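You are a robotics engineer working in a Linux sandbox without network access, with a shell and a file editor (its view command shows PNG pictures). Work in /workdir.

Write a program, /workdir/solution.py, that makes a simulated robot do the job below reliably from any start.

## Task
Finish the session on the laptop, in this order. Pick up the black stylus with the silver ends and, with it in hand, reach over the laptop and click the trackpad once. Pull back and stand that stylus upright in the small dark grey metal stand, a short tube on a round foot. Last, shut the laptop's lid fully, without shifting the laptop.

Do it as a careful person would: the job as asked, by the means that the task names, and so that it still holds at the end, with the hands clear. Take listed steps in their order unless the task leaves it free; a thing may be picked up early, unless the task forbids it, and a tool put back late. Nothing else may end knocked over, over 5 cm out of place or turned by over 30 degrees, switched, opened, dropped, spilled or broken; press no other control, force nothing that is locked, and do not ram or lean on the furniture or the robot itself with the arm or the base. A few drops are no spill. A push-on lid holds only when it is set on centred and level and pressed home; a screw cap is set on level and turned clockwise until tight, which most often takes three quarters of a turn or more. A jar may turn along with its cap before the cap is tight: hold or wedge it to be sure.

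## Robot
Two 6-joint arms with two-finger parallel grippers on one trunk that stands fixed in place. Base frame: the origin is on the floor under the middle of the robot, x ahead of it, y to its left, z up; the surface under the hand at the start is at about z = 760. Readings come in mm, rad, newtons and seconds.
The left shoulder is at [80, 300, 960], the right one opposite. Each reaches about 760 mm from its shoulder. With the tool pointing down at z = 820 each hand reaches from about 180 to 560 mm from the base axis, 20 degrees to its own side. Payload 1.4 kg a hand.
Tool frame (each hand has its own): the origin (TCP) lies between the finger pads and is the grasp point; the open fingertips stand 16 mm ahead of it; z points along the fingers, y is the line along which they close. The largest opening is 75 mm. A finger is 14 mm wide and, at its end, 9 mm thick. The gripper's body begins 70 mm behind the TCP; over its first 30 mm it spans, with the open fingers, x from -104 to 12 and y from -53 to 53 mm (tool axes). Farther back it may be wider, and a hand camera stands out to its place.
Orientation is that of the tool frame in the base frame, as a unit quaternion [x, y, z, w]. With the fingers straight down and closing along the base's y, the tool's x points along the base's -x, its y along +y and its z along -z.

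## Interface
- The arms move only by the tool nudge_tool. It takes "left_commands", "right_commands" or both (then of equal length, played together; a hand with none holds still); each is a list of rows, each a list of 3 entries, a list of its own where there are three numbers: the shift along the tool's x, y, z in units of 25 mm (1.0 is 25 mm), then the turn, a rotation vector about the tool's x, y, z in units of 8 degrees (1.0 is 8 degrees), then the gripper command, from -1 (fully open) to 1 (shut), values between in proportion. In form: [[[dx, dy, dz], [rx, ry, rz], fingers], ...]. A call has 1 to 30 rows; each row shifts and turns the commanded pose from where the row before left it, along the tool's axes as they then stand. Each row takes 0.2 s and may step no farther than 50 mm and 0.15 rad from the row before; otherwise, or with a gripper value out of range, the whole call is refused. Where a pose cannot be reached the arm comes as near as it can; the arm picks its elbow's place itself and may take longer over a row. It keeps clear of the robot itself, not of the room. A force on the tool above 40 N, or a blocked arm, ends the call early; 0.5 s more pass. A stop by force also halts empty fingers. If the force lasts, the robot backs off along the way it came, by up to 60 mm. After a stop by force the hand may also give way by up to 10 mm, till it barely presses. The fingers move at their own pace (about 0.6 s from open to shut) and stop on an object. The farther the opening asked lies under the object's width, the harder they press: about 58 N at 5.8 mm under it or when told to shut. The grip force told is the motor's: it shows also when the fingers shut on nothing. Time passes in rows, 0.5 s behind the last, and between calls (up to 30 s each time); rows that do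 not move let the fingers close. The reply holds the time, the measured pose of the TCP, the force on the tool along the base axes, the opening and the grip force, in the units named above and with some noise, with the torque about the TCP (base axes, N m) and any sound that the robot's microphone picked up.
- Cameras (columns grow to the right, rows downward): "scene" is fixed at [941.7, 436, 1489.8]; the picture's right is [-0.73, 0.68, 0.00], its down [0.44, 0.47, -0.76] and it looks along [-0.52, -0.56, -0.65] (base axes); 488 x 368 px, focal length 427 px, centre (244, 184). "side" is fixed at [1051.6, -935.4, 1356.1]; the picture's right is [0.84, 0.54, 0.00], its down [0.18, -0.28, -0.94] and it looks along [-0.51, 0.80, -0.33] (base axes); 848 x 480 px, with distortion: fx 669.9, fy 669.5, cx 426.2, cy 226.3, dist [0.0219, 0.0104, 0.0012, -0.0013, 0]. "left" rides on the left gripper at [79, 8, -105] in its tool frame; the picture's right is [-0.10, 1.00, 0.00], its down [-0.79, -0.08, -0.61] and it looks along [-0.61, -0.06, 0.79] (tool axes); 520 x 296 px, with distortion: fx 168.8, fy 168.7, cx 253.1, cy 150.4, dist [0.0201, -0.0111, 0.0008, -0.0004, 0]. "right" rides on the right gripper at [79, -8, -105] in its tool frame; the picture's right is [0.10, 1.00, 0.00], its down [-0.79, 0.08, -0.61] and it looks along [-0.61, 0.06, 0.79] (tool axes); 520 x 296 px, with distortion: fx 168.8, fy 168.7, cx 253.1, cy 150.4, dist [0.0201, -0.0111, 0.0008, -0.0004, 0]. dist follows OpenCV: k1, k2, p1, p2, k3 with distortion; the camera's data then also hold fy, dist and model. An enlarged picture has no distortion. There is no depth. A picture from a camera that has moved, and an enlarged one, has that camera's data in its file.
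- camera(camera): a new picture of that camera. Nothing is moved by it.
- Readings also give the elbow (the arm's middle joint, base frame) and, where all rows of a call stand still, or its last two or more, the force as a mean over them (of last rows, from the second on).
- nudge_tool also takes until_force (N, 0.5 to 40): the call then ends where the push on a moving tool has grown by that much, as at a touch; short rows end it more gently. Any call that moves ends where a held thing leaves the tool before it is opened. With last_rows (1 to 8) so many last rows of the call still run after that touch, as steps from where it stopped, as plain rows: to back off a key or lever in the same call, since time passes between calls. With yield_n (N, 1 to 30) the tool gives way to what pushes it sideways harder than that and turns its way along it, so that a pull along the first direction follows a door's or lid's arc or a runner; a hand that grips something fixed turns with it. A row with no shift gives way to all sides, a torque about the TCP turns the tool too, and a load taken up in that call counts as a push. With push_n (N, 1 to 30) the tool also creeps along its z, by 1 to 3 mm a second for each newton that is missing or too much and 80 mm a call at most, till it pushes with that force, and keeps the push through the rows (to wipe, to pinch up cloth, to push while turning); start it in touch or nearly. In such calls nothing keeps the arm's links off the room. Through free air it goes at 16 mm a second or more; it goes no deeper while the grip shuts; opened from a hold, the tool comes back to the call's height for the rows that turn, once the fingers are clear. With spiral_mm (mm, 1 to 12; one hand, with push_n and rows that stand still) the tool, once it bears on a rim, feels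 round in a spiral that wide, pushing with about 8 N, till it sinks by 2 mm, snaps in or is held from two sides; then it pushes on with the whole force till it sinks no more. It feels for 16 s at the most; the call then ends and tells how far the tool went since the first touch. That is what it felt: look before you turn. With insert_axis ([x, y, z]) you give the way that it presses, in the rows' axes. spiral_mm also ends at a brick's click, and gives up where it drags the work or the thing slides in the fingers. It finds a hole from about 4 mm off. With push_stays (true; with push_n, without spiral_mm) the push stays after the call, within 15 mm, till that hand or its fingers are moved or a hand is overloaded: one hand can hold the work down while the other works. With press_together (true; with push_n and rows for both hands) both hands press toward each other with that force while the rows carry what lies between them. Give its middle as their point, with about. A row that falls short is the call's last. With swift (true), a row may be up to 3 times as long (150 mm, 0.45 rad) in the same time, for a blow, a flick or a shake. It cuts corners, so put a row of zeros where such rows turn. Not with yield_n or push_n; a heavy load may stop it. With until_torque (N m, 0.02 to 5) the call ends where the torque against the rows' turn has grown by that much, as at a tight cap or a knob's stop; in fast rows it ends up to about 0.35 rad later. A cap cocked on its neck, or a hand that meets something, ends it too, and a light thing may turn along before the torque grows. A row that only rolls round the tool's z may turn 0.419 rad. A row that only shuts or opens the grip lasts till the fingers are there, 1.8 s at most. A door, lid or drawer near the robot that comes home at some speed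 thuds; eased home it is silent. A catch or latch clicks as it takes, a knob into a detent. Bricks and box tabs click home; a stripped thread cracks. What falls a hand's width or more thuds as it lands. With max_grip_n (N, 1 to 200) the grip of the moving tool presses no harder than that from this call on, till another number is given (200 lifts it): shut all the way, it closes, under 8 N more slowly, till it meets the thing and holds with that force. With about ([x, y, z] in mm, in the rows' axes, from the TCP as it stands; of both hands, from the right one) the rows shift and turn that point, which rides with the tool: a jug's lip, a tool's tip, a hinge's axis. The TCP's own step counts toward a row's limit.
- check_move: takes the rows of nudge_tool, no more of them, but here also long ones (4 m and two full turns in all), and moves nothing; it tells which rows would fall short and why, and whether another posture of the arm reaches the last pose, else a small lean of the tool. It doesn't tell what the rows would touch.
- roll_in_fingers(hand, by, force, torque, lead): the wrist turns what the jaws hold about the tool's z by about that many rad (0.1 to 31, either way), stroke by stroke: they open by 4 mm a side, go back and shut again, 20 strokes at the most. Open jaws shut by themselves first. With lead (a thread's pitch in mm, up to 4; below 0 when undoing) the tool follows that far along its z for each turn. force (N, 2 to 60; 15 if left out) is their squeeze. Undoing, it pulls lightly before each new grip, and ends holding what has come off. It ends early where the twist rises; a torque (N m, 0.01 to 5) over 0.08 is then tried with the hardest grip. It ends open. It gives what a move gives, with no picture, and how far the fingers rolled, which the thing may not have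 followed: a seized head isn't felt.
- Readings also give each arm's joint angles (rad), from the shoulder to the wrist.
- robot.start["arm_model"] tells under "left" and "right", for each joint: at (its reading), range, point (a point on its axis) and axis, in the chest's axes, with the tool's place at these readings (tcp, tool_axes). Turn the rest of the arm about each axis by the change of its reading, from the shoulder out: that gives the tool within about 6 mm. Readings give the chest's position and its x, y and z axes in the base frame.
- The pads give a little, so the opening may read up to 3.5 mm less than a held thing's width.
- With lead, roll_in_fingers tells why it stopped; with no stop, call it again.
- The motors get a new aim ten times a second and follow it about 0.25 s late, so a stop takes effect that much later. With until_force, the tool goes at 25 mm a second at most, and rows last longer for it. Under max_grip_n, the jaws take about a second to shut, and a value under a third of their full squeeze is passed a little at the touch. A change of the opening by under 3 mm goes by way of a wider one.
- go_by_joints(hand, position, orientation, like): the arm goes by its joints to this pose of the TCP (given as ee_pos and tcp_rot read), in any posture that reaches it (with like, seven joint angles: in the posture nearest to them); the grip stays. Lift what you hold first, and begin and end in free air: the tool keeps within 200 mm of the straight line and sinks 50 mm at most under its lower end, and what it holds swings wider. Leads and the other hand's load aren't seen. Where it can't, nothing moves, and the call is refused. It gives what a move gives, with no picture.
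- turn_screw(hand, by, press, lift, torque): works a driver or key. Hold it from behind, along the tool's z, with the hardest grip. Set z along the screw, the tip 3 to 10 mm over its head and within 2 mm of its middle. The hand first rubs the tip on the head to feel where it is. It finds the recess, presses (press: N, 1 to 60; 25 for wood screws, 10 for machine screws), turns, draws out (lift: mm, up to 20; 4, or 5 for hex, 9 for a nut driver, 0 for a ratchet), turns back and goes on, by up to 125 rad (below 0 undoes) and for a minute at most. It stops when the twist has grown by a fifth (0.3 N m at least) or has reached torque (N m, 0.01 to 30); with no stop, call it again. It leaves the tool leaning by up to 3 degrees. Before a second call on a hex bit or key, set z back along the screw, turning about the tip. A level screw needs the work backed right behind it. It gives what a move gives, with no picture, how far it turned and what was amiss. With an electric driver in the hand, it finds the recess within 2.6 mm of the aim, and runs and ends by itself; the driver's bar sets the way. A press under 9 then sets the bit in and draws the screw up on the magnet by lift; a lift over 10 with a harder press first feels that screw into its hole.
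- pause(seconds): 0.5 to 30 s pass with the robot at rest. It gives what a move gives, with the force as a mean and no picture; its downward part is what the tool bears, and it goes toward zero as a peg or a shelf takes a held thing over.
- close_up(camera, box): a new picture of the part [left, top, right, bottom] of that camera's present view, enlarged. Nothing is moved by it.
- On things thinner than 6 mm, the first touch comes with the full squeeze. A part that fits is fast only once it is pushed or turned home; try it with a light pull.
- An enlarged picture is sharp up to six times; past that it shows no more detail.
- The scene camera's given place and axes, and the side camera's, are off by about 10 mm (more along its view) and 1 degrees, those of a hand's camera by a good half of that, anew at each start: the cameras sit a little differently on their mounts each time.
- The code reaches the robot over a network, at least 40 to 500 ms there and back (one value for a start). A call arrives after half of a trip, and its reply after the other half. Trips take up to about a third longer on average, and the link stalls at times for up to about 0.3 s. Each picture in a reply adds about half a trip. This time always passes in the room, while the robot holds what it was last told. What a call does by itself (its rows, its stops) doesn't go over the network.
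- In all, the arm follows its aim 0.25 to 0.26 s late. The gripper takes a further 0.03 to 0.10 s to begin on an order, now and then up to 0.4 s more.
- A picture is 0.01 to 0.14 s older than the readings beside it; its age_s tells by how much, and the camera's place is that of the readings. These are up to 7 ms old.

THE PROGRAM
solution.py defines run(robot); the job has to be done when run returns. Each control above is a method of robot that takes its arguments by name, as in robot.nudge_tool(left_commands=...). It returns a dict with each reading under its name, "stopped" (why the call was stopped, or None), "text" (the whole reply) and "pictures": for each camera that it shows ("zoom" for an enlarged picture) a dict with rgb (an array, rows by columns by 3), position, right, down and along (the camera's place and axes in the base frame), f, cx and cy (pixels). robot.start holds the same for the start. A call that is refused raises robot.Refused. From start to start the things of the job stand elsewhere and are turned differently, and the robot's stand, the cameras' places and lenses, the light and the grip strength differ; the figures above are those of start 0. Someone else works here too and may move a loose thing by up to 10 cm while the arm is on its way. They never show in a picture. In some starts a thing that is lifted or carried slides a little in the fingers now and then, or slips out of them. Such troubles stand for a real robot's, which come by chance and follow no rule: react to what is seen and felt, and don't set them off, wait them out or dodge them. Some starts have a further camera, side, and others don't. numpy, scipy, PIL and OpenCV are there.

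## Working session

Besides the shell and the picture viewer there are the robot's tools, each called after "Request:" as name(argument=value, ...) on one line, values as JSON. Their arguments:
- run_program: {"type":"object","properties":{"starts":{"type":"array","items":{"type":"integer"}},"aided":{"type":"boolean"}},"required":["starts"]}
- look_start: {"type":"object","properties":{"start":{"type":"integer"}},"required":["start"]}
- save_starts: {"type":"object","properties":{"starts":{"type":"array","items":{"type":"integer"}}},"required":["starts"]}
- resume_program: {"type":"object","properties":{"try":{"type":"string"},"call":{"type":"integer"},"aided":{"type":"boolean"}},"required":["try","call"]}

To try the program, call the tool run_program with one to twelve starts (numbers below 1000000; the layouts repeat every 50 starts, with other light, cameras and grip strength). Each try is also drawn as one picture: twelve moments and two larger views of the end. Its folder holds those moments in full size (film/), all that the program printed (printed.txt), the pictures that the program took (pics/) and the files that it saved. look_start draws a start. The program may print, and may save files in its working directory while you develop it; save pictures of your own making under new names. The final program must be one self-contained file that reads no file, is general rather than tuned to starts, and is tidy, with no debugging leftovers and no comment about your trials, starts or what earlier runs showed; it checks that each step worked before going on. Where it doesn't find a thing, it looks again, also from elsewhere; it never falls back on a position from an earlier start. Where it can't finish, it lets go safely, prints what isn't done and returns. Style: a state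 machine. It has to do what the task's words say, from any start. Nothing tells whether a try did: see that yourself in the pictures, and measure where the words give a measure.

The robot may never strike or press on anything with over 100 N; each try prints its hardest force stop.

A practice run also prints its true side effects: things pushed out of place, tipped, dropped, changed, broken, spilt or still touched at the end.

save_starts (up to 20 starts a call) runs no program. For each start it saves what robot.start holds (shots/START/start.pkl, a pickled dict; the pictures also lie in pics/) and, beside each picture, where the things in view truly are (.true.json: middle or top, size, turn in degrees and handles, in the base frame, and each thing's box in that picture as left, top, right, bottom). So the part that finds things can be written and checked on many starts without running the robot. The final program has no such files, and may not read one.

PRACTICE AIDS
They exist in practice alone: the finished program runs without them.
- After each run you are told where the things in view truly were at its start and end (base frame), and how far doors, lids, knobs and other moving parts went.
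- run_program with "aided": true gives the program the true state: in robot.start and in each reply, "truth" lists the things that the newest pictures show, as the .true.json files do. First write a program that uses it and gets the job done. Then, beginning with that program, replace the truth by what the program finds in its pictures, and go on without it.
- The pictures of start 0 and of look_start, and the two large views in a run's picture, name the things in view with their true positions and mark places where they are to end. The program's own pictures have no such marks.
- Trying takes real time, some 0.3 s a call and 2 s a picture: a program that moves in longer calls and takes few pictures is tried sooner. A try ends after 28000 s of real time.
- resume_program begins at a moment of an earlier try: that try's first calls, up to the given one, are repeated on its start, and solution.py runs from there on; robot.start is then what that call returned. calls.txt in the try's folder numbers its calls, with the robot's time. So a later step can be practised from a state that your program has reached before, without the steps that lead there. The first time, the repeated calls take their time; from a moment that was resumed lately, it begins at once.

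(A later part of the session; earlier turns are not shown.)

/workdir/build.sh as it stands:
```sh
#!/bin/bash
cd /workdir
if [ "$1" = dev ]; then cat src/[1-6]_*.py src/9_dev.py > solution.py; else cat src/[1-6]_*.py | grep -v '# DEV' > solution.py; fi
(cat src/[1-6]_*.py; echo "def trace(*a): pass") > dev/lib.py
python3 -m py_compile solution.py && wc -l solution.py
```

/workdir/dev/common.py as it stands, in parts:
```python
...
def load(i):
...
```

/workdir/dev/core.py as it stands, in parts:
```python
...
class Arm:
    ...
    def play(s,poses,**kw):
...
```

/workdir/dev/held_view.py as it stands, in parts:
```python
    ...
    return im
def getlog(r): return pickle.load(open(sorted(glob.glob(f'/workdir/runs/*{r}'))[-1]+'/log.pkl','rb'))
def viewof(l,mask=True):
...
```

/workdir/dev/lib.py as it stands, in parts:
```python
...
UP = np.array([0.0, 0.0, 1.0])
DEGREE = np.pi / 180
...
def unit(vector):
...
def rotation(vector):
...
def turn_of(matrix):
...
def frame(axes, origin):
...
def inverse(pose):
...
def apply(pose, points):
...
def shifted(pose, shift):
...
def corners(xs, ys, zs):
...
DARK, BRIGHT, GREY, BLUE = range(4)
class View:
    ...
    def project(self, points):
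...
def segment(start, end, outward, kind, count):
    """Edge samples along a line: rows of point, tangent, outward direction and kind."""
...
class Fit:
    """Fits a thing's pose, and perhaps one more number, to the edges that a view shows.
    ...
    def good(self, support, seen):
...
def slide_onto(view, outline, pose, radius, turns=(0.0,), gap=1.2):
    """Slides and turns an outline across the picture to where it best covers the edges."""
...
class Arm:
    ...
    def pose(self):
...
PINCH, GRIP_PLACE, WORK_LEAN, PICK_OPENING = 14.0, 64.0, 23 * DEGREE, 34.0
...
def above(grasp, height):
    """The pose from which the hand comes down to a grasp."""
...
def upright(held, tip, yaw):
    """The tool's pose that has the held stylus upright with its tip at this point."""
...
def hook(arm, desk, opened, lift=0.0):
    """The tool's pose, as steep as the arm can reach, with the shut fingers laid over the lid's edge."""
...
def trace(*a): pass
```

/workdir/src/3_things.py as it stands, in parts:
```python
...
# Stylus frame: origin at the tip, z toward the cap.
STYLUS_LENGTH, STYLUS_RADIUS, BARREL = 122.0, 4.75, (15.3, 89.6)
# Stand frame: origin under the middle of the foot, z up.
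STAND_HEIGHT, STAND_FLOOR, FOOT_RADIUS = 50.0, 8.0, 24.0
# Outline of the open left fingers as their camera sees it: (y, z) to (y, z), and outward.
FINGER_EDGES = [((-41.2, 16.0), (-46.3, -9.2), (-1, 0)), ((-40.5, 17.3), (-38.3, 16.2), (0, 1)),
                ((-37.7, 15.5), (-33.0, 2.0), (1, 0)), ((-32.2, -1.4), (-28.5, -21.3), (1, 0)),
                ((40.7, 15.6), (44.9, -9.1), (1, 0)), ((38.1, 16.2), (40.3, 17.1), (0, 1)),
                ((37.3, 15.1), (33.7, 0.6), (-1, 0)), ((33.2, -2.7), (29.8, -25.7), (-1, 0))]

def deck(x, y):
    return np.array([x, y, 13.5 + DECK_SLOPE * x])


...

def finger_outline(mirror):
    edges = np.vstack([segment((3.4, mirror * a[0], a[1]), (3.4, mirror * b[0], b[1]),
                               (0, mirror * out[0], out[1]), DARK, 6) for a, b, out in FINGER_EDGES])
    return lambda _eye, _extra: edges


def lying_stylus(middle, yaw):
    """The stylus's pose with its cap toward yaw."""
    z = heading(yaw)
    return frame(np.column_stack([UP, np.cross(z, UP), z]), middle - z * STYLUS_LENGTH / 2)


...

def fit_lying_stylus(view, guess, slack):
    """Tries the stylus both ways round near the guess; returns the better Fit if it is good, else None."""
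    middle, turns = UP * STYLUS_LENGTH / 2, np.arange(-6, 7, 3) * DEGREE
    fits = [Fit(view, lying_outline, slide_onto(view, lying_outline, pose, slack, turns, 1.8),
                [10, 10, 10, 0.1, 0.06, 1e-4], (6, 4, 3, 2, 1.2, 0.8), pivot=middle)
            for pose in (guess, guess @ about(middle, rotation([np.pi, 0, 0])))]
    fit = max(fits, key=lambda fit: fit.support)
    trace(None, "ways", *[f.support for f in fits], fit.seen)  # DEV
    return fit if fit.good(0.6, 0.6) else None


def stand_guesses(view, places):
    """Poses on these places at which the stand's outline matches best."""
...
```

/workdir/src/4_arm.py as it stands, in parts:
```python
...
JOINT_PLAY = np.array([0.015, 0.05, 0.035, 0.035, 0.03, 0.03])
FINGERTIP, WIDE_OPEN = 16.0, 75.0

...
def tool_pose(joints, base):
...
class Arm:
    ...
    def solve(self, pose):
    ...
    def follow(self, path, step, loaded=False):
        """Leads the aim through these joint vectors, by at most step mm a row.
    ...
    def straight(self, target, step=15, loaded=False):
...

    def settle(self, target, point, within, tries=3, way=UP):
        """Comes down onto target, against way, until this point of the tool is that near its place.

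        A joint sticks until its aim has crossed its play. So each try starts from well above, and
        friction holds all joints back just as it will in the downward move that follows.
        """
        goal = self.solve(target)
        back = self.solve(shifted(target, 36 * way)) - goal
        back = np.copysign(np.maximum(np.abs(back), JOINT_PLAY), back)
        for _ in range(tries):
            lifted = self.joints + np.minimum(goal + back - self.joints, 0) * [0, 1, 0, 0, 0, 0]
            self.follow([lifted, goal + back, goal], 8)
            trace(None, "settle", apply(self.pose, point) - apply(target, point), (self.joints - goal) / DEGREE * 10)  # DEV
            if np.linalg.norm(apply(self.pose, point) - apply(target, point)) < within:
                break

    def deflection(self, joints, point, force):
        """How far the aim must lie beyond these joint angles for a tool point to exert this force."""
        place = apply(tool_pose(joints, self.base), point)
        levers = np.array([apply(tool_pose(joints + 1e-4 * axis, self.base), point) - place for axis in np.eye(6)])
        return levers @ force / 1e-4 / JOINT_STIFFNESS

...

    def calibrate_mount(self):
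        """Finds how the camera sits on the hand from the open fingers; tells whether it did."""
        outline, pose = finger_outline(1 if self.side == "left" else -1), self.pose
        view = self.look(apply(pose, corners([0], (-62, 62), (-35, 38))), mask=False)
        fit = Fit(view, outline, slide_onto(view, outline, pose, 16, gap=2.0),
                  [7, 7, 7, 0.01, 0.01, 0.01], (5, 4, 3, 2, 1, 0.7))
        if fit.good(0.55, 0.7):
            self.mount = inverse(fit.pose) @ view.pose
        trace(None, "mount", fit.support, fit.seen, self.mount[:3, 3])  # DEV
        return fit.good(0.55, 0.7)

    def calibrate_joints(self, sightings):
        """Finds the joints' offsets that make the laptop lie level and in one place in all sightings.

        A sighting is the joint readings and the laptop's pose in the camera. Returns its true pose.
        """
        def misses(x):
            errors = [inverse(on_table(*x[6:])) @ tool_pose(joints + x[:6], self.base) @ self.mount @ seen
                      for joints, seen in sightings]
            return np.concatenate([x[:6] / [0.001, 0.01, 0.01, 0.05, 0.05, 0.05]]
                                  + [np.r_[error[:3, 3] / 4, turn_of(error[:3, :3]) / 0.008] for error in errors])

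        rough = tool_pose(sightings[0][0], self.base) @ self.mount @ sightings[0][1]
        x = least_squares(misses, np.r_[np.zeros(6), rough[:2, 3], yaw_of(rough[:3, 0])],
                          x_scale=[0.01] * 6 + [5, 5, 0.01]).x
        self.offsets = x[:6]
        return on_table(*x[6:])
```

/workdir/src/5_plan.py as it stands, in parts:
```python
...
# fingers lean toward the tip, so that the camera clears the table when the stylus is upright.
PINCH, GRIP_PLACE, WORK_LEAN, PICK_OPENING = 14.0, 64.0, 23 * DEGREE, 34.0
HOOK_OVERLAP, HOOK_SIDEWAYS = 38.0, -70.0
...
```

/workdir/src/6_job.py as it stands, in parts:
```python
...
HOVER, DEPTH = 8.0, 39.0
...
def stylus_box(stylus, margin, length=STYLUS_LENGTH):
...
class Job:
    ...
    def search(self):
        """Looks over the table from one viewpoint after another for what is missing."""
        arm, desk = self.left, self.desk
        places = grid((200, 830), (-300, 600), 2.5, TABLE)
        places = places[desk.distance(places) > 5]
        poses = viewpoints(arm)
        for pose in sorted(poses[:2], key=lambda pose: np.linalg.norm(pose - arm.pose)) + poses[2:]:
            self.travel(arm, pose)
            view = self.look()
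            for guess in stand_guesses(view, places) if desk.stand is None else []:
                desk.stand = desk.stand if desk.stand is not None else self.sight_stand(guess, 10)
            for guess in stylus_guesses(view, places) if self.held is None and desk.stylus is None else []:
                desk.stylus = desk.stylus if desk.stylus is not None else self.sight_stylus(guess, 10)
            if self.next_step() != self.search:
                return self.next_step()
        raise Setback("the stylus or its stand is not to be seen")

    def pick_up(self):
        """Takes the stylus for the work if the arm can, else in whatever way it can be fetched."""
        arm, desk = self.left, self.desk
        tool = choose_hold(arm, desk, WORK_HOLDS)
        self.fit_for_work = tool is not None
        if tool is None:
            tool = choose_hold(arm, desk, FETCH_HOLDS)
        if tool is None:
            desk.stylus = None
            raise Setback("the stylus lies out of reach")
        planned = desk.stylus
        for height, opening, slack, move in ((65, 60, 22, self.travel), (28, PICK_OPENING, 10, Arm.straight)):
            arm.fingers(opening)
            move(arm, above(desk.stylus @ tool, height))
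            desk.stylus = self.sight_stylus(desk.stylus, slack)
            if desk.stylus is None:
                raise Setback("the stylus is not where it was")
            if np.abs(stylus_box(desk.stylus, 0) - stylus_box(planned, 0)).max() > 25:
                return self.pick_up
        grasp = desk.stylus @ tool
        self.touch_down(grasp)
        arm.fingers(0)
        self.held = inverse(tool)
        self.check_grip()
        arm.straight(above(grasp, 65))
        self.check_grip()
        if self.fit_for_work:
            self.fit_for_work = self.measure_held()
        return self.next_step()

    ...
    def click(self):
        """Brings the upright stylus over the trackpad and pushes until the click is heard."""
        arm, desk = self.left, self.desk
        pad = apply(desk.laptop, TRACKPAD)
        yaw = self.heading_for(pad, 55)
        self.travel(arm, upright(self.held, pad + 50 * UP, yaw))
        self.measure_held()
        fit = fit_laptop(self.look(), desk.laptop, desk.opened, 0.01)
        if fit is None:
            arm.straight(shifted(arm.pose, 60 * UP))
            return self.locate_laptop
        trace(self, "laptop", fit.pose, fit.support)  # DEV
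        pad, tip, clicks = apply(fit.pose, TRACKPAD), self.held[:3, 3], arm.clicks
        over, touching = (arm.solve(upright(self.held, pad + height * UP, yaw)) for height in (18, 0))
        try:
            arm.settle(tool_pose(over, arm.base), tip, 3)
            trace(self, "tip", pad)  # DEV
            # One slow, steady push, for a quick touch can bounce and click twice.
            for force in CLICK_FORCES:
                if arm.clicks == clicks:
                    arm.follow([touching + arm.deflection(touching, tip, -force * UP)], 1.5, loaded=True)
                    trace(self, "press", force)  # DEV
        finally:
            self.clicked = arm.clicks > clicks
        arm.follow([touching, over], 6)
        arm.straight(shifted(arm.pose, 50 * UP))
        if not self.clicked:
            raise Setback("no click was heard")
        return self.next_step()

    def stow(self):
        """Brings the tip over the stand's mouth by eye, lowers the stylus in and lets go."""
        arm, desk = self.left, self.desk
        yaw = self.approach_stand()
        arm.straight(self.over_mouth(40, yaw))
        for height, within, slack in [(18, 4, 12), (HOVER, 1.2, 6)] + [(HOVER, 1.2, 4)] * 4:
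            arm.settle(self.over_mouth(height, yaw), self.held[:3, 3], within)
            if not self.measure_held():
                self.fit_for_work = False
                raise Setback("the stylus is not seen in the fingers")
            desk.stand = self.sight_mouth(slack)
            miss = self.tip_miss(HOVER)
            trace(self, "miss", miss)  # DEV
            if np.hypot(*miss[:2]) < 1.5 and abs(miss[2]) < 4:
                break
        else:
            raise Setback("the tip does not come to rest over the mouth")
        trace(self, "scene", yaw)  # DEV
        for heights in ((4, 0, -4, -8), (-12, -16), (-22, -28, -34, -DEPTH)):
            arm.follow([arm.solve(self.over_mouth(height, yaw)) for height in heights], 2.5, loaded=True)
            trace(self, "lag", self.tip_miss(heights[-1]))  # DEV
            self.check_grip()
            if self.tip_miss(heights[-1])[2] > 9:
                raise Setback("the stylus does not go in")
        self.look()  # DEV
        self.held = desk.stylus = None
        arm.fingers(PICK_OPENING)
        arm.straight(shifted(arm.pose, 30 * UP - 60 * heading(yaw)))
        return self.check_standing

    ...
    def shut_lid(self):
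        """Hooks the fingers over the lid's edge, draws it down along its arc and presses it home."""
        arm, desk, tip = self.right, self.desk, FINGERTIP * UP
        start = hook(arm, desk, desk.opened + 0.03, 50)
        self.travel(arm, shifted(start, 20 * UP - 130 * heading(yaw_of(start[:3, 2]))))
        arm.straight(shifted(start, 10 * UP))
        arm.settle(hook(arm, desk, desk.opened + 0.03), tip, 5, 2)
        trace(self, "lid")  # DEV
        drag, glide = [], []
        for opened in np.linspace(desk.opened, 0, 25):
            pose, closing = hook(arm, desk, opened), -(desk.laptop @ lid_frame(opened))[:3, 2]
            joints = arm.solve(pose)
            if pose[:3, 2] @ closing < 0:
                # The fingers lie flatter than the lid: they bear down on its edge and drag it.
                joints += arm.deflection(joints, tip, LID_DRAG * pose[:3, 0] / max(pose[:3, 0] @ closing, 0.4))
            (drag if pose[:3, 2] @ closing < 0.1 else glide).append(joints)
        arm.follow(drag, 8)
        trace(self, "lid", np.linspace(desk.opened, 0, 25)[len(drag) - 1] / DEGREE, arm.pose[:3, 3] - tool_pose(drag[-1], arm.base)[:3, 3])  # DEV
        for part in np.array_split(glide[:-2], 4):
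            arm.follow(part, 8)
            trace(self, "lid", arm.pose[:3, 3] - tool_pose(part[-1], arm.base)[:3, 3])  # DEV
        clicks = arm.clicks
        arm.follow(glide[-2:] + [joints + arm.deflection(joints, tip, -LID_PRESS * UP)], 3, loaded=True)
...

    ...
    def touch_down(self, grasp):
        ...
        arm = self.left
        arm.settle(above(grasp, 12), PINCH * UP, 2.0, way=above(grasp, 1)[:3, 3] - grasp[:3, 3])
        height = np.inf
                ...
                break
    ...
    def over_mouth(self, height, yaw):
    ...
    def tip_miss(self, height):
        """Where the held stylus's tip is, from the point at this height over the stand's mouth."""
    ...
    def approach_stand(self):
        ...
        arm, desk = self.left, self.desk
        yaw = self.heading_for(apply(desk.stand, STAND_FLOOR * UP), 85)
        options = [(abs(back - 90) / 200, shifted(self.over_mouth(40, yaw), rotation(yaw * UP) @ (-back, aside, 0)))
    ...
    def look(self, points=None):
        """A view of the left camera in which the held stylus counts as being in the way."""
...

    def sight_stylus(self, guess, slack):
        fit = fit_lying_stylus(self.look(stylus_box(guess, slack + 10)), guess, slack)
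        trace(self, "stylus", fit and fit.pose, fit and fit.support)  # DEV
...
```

View /workdir/out/a.png

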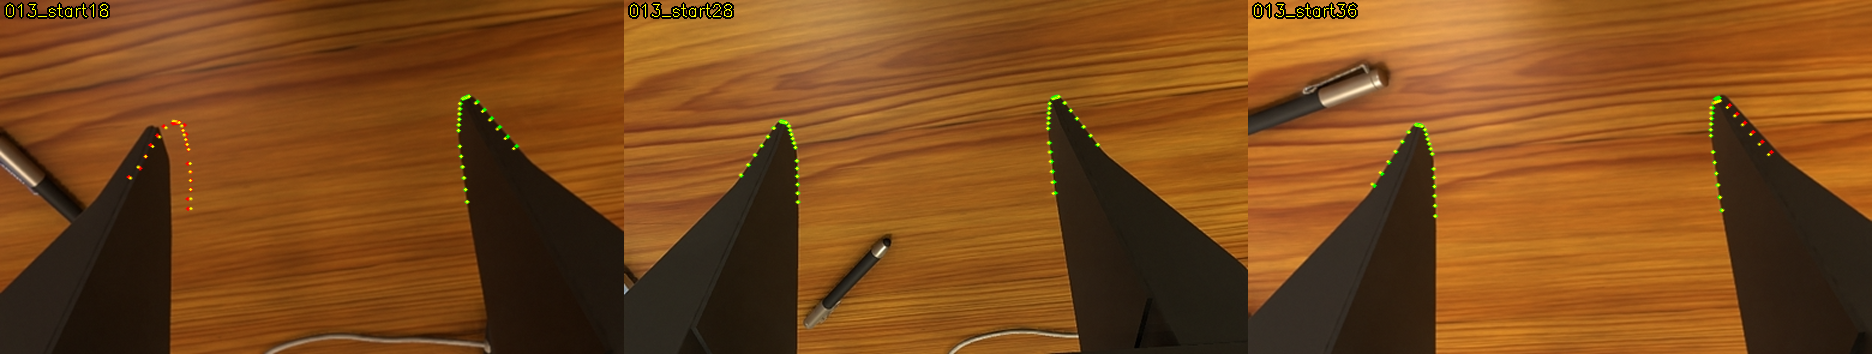

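```bash
cd /workdir/dev; cat > mount_cal.py <<'E'
import sys
from held_view import *
np.set_printoptions(precision=1,suppress=True,linewidth=200)
D=[]
for r in sorted(glob.glob('/workdir/runs/01[023]*'))+['/workdir/runs/009_start2']:
    L=pickle.load(open(r+'/log.pkl','rb'))
    for cam in ('left','right'):
        D.append((r[-7:],cam,[x for x in L if x['state']=='prepare' and x['cam']==cam][0]))
cam0=np.array([79,8,-105.]);M=[]
for k,(a,b,out) in enumerate(FINGER_EDGES):
    P=np.array([[3.4,*a],[3.4,*b]])
    if k in (2,3,6,7): P=cam0+(P-cam0)*((np.sign(P[:,1])*37.55-cam0[1])/(P[:,1]-cam0[1]))[:,None]
    M.append(P)
M=np.array(M);print(M.reshape(8,6))
# one symmetric finger: outer, tip, inner1, inner2
F=(M[4:]+np.array([M[0],M[1][::-1],M[2],M[3]])*[1,-1,1])/2
OUT=[(0,1,0),(0,0,1),(0,-1,0),(0,-1,0)]
def outl(F):
    e=np.vstack([segment(P[0]*m,P[1]*m,np.array(o)*m,DARK,6) for m in ([1,1,1],[1,-1,1]) for P,o in zip(F,OUT)]);return lambda *a:e
def fit(l,F):
    view=viewof(l,False);o=outl(F);T=l['T'];sight=unit(T[:3,3]-view.eye)
    return max((Fit(view,o,slide_onto(view,o,shifted(T,d*sight),18,gap=2.0),[7,7,7,.01,.01,.01],(5,4,3,2,1,.7)) for d in (-12,0,12)),key=lambda f:f.support)
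for it in range(3):
    fits=[fit(l,F) for _,_,l in D];print('support',np.array([f.support*10 for f in fits]))
    def res(x):
        G=F+x[:24].reshape(4,2,3);e=outl(G)();o=[]
        for k,f in enumerate(fits):
            view,seen,found,normals,miss,st=f.dev;p=x[24+6*k:30+6*k];P=f.pose@frame(rotation(p[3:]*.01),p[:3])
            o+=[st*np.sum((view.project(apply(P,e[:,:3]))-found)*normals,1),p[:3]/10,(turn_of((inverse(D[k][2]['T'])@P)[:3,:3]))/.01*.3]
        w=np.ones((4,2,3))*.3;w[2:,:,1]=10;w[1]=10
        return np.concatenate(o+[(x[:24]*w.ravel())])
    x=least_squares(res,np.zeros(24+6*len(fits)),loss='soft_l1',max_nfev=12).x;F=F+x[:24].reshape(4,2,3);print(F.reshape(4,6))
fits=[fit(l,F) for _,_,l in D]
for (r,c,l),f in zip(D,fits):
    if c=='left': print(r,'%.2f'%f.support,(inverse(f.pose)@f.dev[0].pose)[:3,3],'was',[x for x in getlog(r.replace('_','')[-7:]) if x['cam']=='left'][-1]['mount'][:3,3])
E
python3 mount_cal.py
```

```text
[[  3.4 -41.2  16.    3.4 -46.3  -9.2]
 [  3.4 -40.5  17.3   3.4 -38.3  16.2]
 [  3.6 -37.5  15.1  -5.  -37.5  13.9]
 [ -6.7 -37.5  12.4 -15.3 -37.5  -0.5]
 [  3.4  40.7  15.6   3.4  44.9  -9.1]
 [  3.4  38.1  16.2   3.4  40.3  17.1]
 [  2.8  37.5  16.1  -7.9  37.5  16.4]
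 [ -9.6  37.5  15.  -23.5  37.5   2.5]]
support [10.  10.  10.   9.7 10.   9.8  9.8 10.  10.  10.  10.   9.8 10.   9.1 10.   9.8 10.  10.  10.   9.1 10.   7.9 10.  10.  10.   9.9 10.   9.8]
[[  3.8  40.5  14.6   3.6  45.1 -10.3]
 [  3.4  38.2  16.2   3.4  40.4  17.2]
 [  3.1  37.6  16.2  -6.6  37.5  16.1]
 [ -8.7  37.5  14.5 -19.9  37.6   2. ]]
support [10.  10.  10.   9.7 10.   9.8  9.8 10.  10.  10.  10.  10.  10.   9.2 10.   9.8 10.  10.  10.   9.2 10.   8.9 10.  10.  10.   9.6 10.   9.8]
[[  3.5  40.7  13.9   3.5  45.3 -11.3]
 [  3.5  38.2  16.2   3.3  40.4  17.2]
 [  2.8  37.6  16.6  -6.7  37.5  16.5]
 [ -8.9  37.5  15.  -20.   37.6   2.7]]
support [10.  10.  10.   9.9 10.   9.8  9.8  9.9 10.  10.  10.  10.  10.   9.2 10.   9.8 10.  10.  10.   9.2 10.   8.8 10.  10.  10.   9.7 10.   9.8]
[[  3.5  40.8  13.1   3.4  45.4 -12. ]
 [  3.5  38.2  16.3   3.3  40.4  17.1]
 [  2.6  37.6  16.9  -6.8  37.5  16.7]
 [ -8.9  37.5  15.3 -19.9  37.6   3.1]]Traceback (most recent call last):
  File "/workdir/dev/mount_cal.py", line 35, in <module>
    if c=='left': print(r,'%.2f'%f.support,(inverse(f.pose)@f.dev[0].pose)[:3,3],'was',[x for x in getlog(r.replace('_','')[-7:]) if x['cam']=='left'][-1]['mount'][:3,3])
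                                                                                                                                     ~^^^^^^^
TypeError: tuple indices must be integers or slices, not str
```

```bash
cd /workdir; python3 - <<'E'
def edit(path):
    global s,P
    if 'P' in globals() and P: open(P,'w').write(s)
    P=path
    if path: s=open(path).read()
def sub(old,new):
    global s
    assert s.count(old)==1,(s.count(old),old)
    s=s.replace(old,new)
def between(a,b,new):
    global s
    i=s.index(a);j=s.index(b,i);s=s[:i]+new+s[j:]
edit('src/3_things.py')
between("# Outline of the open left fingers","\n\ndef deck",'''# Outline of an open finger as the hand's camera sees it, in the tool frame: from, to, outward.
FINGER_EDGES = np.array([((3.7, 40.5, 14.6), (3.6, 45.1, -10.3), (0, 1, 0)),
                         ((3.4, 38.2, 16.2), (3.4, 40.4, 17.2), (0, 0, 1)),
                         ((3.1, 37.6, 16.2), (-6.6, 37.6, 16.1), (0, -1, 0)),
                         ((-8.7, 37.6, 14.5), (-19.9, 37.6, 2.0), (0, -1, 0))])
''')
between("def finger_outline","def lying_stylus",'''def fingers_outline(_eye, _extra=0.0):
    return np.vstack([segment(*(edge * [1, side, 1]), DARK, 6) for edge in FINGER_EDGES for side in (1, -1)])


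''')
sub("    return fit if fit.good(0.6, 0.6) else None\n\n\ndef stand_guesses","    return fit if fit.good(support, 0.6) else None\n\n\ndef stand_guesses")
sub("def fit_lying_stylus(view, guess, slack):","def fit_lying_stylus(view, guess, slack, support):")
edit('src/4_arm.py')
between("    def calibrate_mount","    def calibrate_joints",'''    def calibrate_mount(self):
        """Finds how the camera sits on the hand from the open fingers; tells whether it did."""
        pose = self.pose
        view = self.look(apply(pose, corners([0], (-66, 66), (-35, 38))), mask=False)
        guesses = [shifted(pose, depth * unit(pose[:3, 3] - view.eye)) for depth in (-12, 0, 12)]
        fit = max((Fit(view, fingers_outline, slide_onto(view, fingers_outline, guess, 18, gap=2.0),
                       [7, 7, 7, 0.01, 0.01, 0.01], (5, 4, 3, 2, 1, 0.7)) for guess in guesses),
                  key=lambda fit: fit.support)
        if fit.good(0.7, 0.7):
            self.mount = inverse(fit.pose) @ view.pose
        trace(None, "mount", fit.support, fit.seen, self.mount[:3, 3])  # DEV
        return fit.good(0.7, 0.7)

''')
between("    def settle(","    def deflection",'''    def settle(self, origin, target, point, within, tries=3):
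        """Comes down from origin onto target until this point of the tool is that near its place.

        A joint sticks until its aim has crossed its play. So each try takes a run-up, and friction
        then holds all joints back just as it will in the downward move that follows.
        """
        goal = self.solve(target)
        back = self.solve(origin) - goal
        run_up = goal + np.copysign(np.maximum(np.abs(back), JOINT_PLAY), back)
        for _ in range(tries):
            shoulder_first = self.joints + np.minimum(run_up - self.joints, 0) * [0, 1, 0, 0, 0, 0]
            self.follow([shoulder_first, run_up, goal + 0.6 * back, goal + 0.3 * back, goal], 8)
            trace(None, "settle", apply(self.pose, point) - apply(target, point), (self.joints - goal) / DEGREE * 10)  # DEV
            if np.linalg.norm(apply(self.pose, point) - apply(target, point)) < within:
                break

''')
sub("FINGERTIP, WIDE_OPEN = 16.0, 75.0","FINGERTIP, WIDE_OPEN, RUN_UP = 16.0, 75.0, 36.0")
edit('src/6_job.py')
sub('''        over, touching = (arm.solve(upright(self.held, pad + height * UP, yaw)) for height in (18, 0))
        try:
            arm.settle(tool_pose(over, arm.base), tip, 3)''','''        over, touching = upright(self.held, pad + 18 * UP, yaw), arm.solve(upright(self.held, pad, yaw))
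        try:
            arm.settle(shifted(over, RUN_UP * UP), over, tip, 3)''')
sub("arm.follow([touching, over], 6)","arm.follow([touching, arm.solve(over)], 6)")
sub("arm.settle(self.over_mouth(height, yaw), self.held[:3, 3], within)","arm.settle(self.over_mouth(height + RUN_UP, yaw), self.over_mouth(height, yaw), self.held[:3, 3], within)")
sub("((4, 0, -4, -8), (-12, -16), (-22, -28, -34, -DEPTH))","((4, 0, -4, -6), (-10, -14), (-18, -22), (-26, -30), (-34, -DEPTH))")
sub("if self.tip_miss(heights[-1])[2] > 9:","if self.tip_miss(heights[-1])[2] > 6:")
sub("arm.settle(above(grasp, 12), PINCH * UP, 2.0, way=above(grasp, 1)[:3, 3] - grasp[:3, 3])","arm.settle(above(grasp, 12 + RUN_UP), above(grasp, 12), PINCH * UP, 2.0)")
sub('''        start = hook(arm, desk, desk.opened + 0.03, 50)''','''        start = hook(arm, desk, desk.opened + 0.03, 60)''')
sub('''        arm.straight(shifted(start, 10 * UP))
        arm.settle(hook(arm, desk, desk.opened + 0.03), tip, 5, 2)''','''        arm.straight(start)
        arm.settle(hook(arm, desk, desk.opened + 0.03, RUN_UP), hook(arm, desk, desk.opened + 0.03), tip, 5, 2)''')
sub("apply(desk.stand, STAND_FLOOR * UP), 85)","apply(desk.stand, STAND_FLOOR * UP), 92)")
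sub('''    def sight_stylus(self, guess, slack):
        fit = fit_lying_stylus(self.look(stylus_box(guess, slack + 10)), guess, slack)''','''    def sight_stylus(self, guess, slack, support):
        fit = fit_lying_stylus(self.look(stylus_box(guess, slack + 10)), guess, slack, support)''')
sub("self.sight_stylus(guess, 10)","self.sight_stylus(guess, 10, 0.6)")
sub("self.sight_stylus(desk.stylus, slack)","self.sight_stylus(desk.stylus, slack, 0.48)")
edit(None)
E
./build.sh dev; cd dev; cat > /tmp/a.py <<'E'
import sys;sys.path.insert(0,'/workdir/dev')
from held_view import *
np.set_printoptions(precision=1,suppress=True,linewidth=200);d=[]
for r in sorted(glob.glob('/workdir/runs/01[023]*')):
    L=pickle.load(open(r+'/log.pkl','rb'));l=[x for x in L if x['state']=='prepare' and x['cam']=='left'][0];view=viewof(l,False);pose=l['T']
    fit=max((Fit(view,fingers_outline,slide_onto(view,fingers_outline,shifted(pose,k*unit(pose[:3,3]-view.eye)),18,gap=2.),[7,7,7,.01,.01,.01],(5,4,3,2,1,.7)) for k in(-12,0,12)),key=lambda f:f.support)
    new=inverse(fit.pose)@view.pose;old=[x for x in L if x['cam']=='left'][-1]['mount'];p=np.array([0,0,14.])
    print(r[-7:],'%.2f'%fit.support,'pinch seen old->new',apply(new@inverse(old),p)-p,end=' | ')
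E
python3 /tmp/a.py; grep -h ways ../runs/013*/trace.txt | awk '{m=($4>$5)?$4:$5; o=($4>$5)?$5:$4; print m,o,$6}' | sort | head -14 | tr '\n' '|'
```

```text
1402 solution.py
_start0 1.00 pinch seen old->new [-0.6  0.2  0.7] | _start1 1.00 pinch seen old->new [-0.4  0.   0.5] | start12 1.00 pinch seen old->new [-0.8  0.4  1. ] | start16 0.98 pinch seen old->new [-0.8  0.1  1.1] | start27 1.00 pinch seen old->new [-0.7  0.2  0.9] | _start3 1.00 pinch seen old->new [-0.3  0.1  0.3] | start30 1.00 pinch seen old->new [-0.8  0.3  0.9] | start18 1.00 pinch seen old->new [-6.7 -2.7 10.8] | start28 1.00 pinch seen old->new [-0.5  0.3  0.6] | start30 1.00 pinch seen old->new [-0.8  0.3  0.9] | start31 1.00 pinch seen old->new [-1.   0.2  1.3] | start36 1.00 pinch seen old->new [-1.9 -0.3  1.4] | start38 1.00 pinch seen old->new [-1.3  0.5  1.4] | 0.33 0.26 0.72|0.33 0.30 1.00|0.39 0.24 0.65|0.54 0.35 0.60|0.57 0.26 1.00|0.57 0.27 1.00|0.57 0.29 1.00|0.58 0.27 1.00|0.58 0.27 1.00|0.59 0.25 1.00|0.59 0.29 1.00|0.60 0.28 1.00|0.64 0.43 1.00|0.65 0.30 1.00|
```

```bash
cd /workdir; sed -i 's/(15.3, 89.6)/(15.2, 89.6)/' src/3_things.py; sed -i 's/PICK_OPENING = 14.0,/PICK_OPENING = 15.0,/' src/5_plan.py; ./build.sh dev; cd dev; timeout 500 python3 mock.py 1 | tail -3; cd ..; cat > sum.sh <<'E'
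#!/bin/bash
# sum.sh RUNPREFIX : one short report per start
for d in /workdir/runs/$1*; do t=$d/trace.txt
echo "$(basename $d): $(grep '==' $t | awk '{printf "%s ", $4}' | sed 's/prepare locate_laptop //')"
echo "   mount $(grep mount $t | awk '{printf "%s ", $4}') ways $(grep -B1 'stylus \[' $t | grep ways | awk '{printf "%s ", ($4>$5)?$4:$5}') down $(grep -B1 -E 'held|== ' $t | grep ' down ' | sed 's/ F.*//' | awk '{printf "%s/%s ", $4, $7}' | tr -d ']') lean $(grep ' held' $t | sed 's/.*lean //' | awk '{printf "%.0f ", $1}')"
echo "   cross $(grep cross $t | awk '{printf "%s(%s) ", $7, $11}') lag $(grep ' lag ' $t | sed 's/ true.*//; s/.*lag //' | tr '\n' ' ')"
grep TEXT $t | grep -v 'None heard: click$' | cut -c1-150 | head -5
done
E
chmod +x sum.sh
```

```text
1402 solution.py
Done.
```

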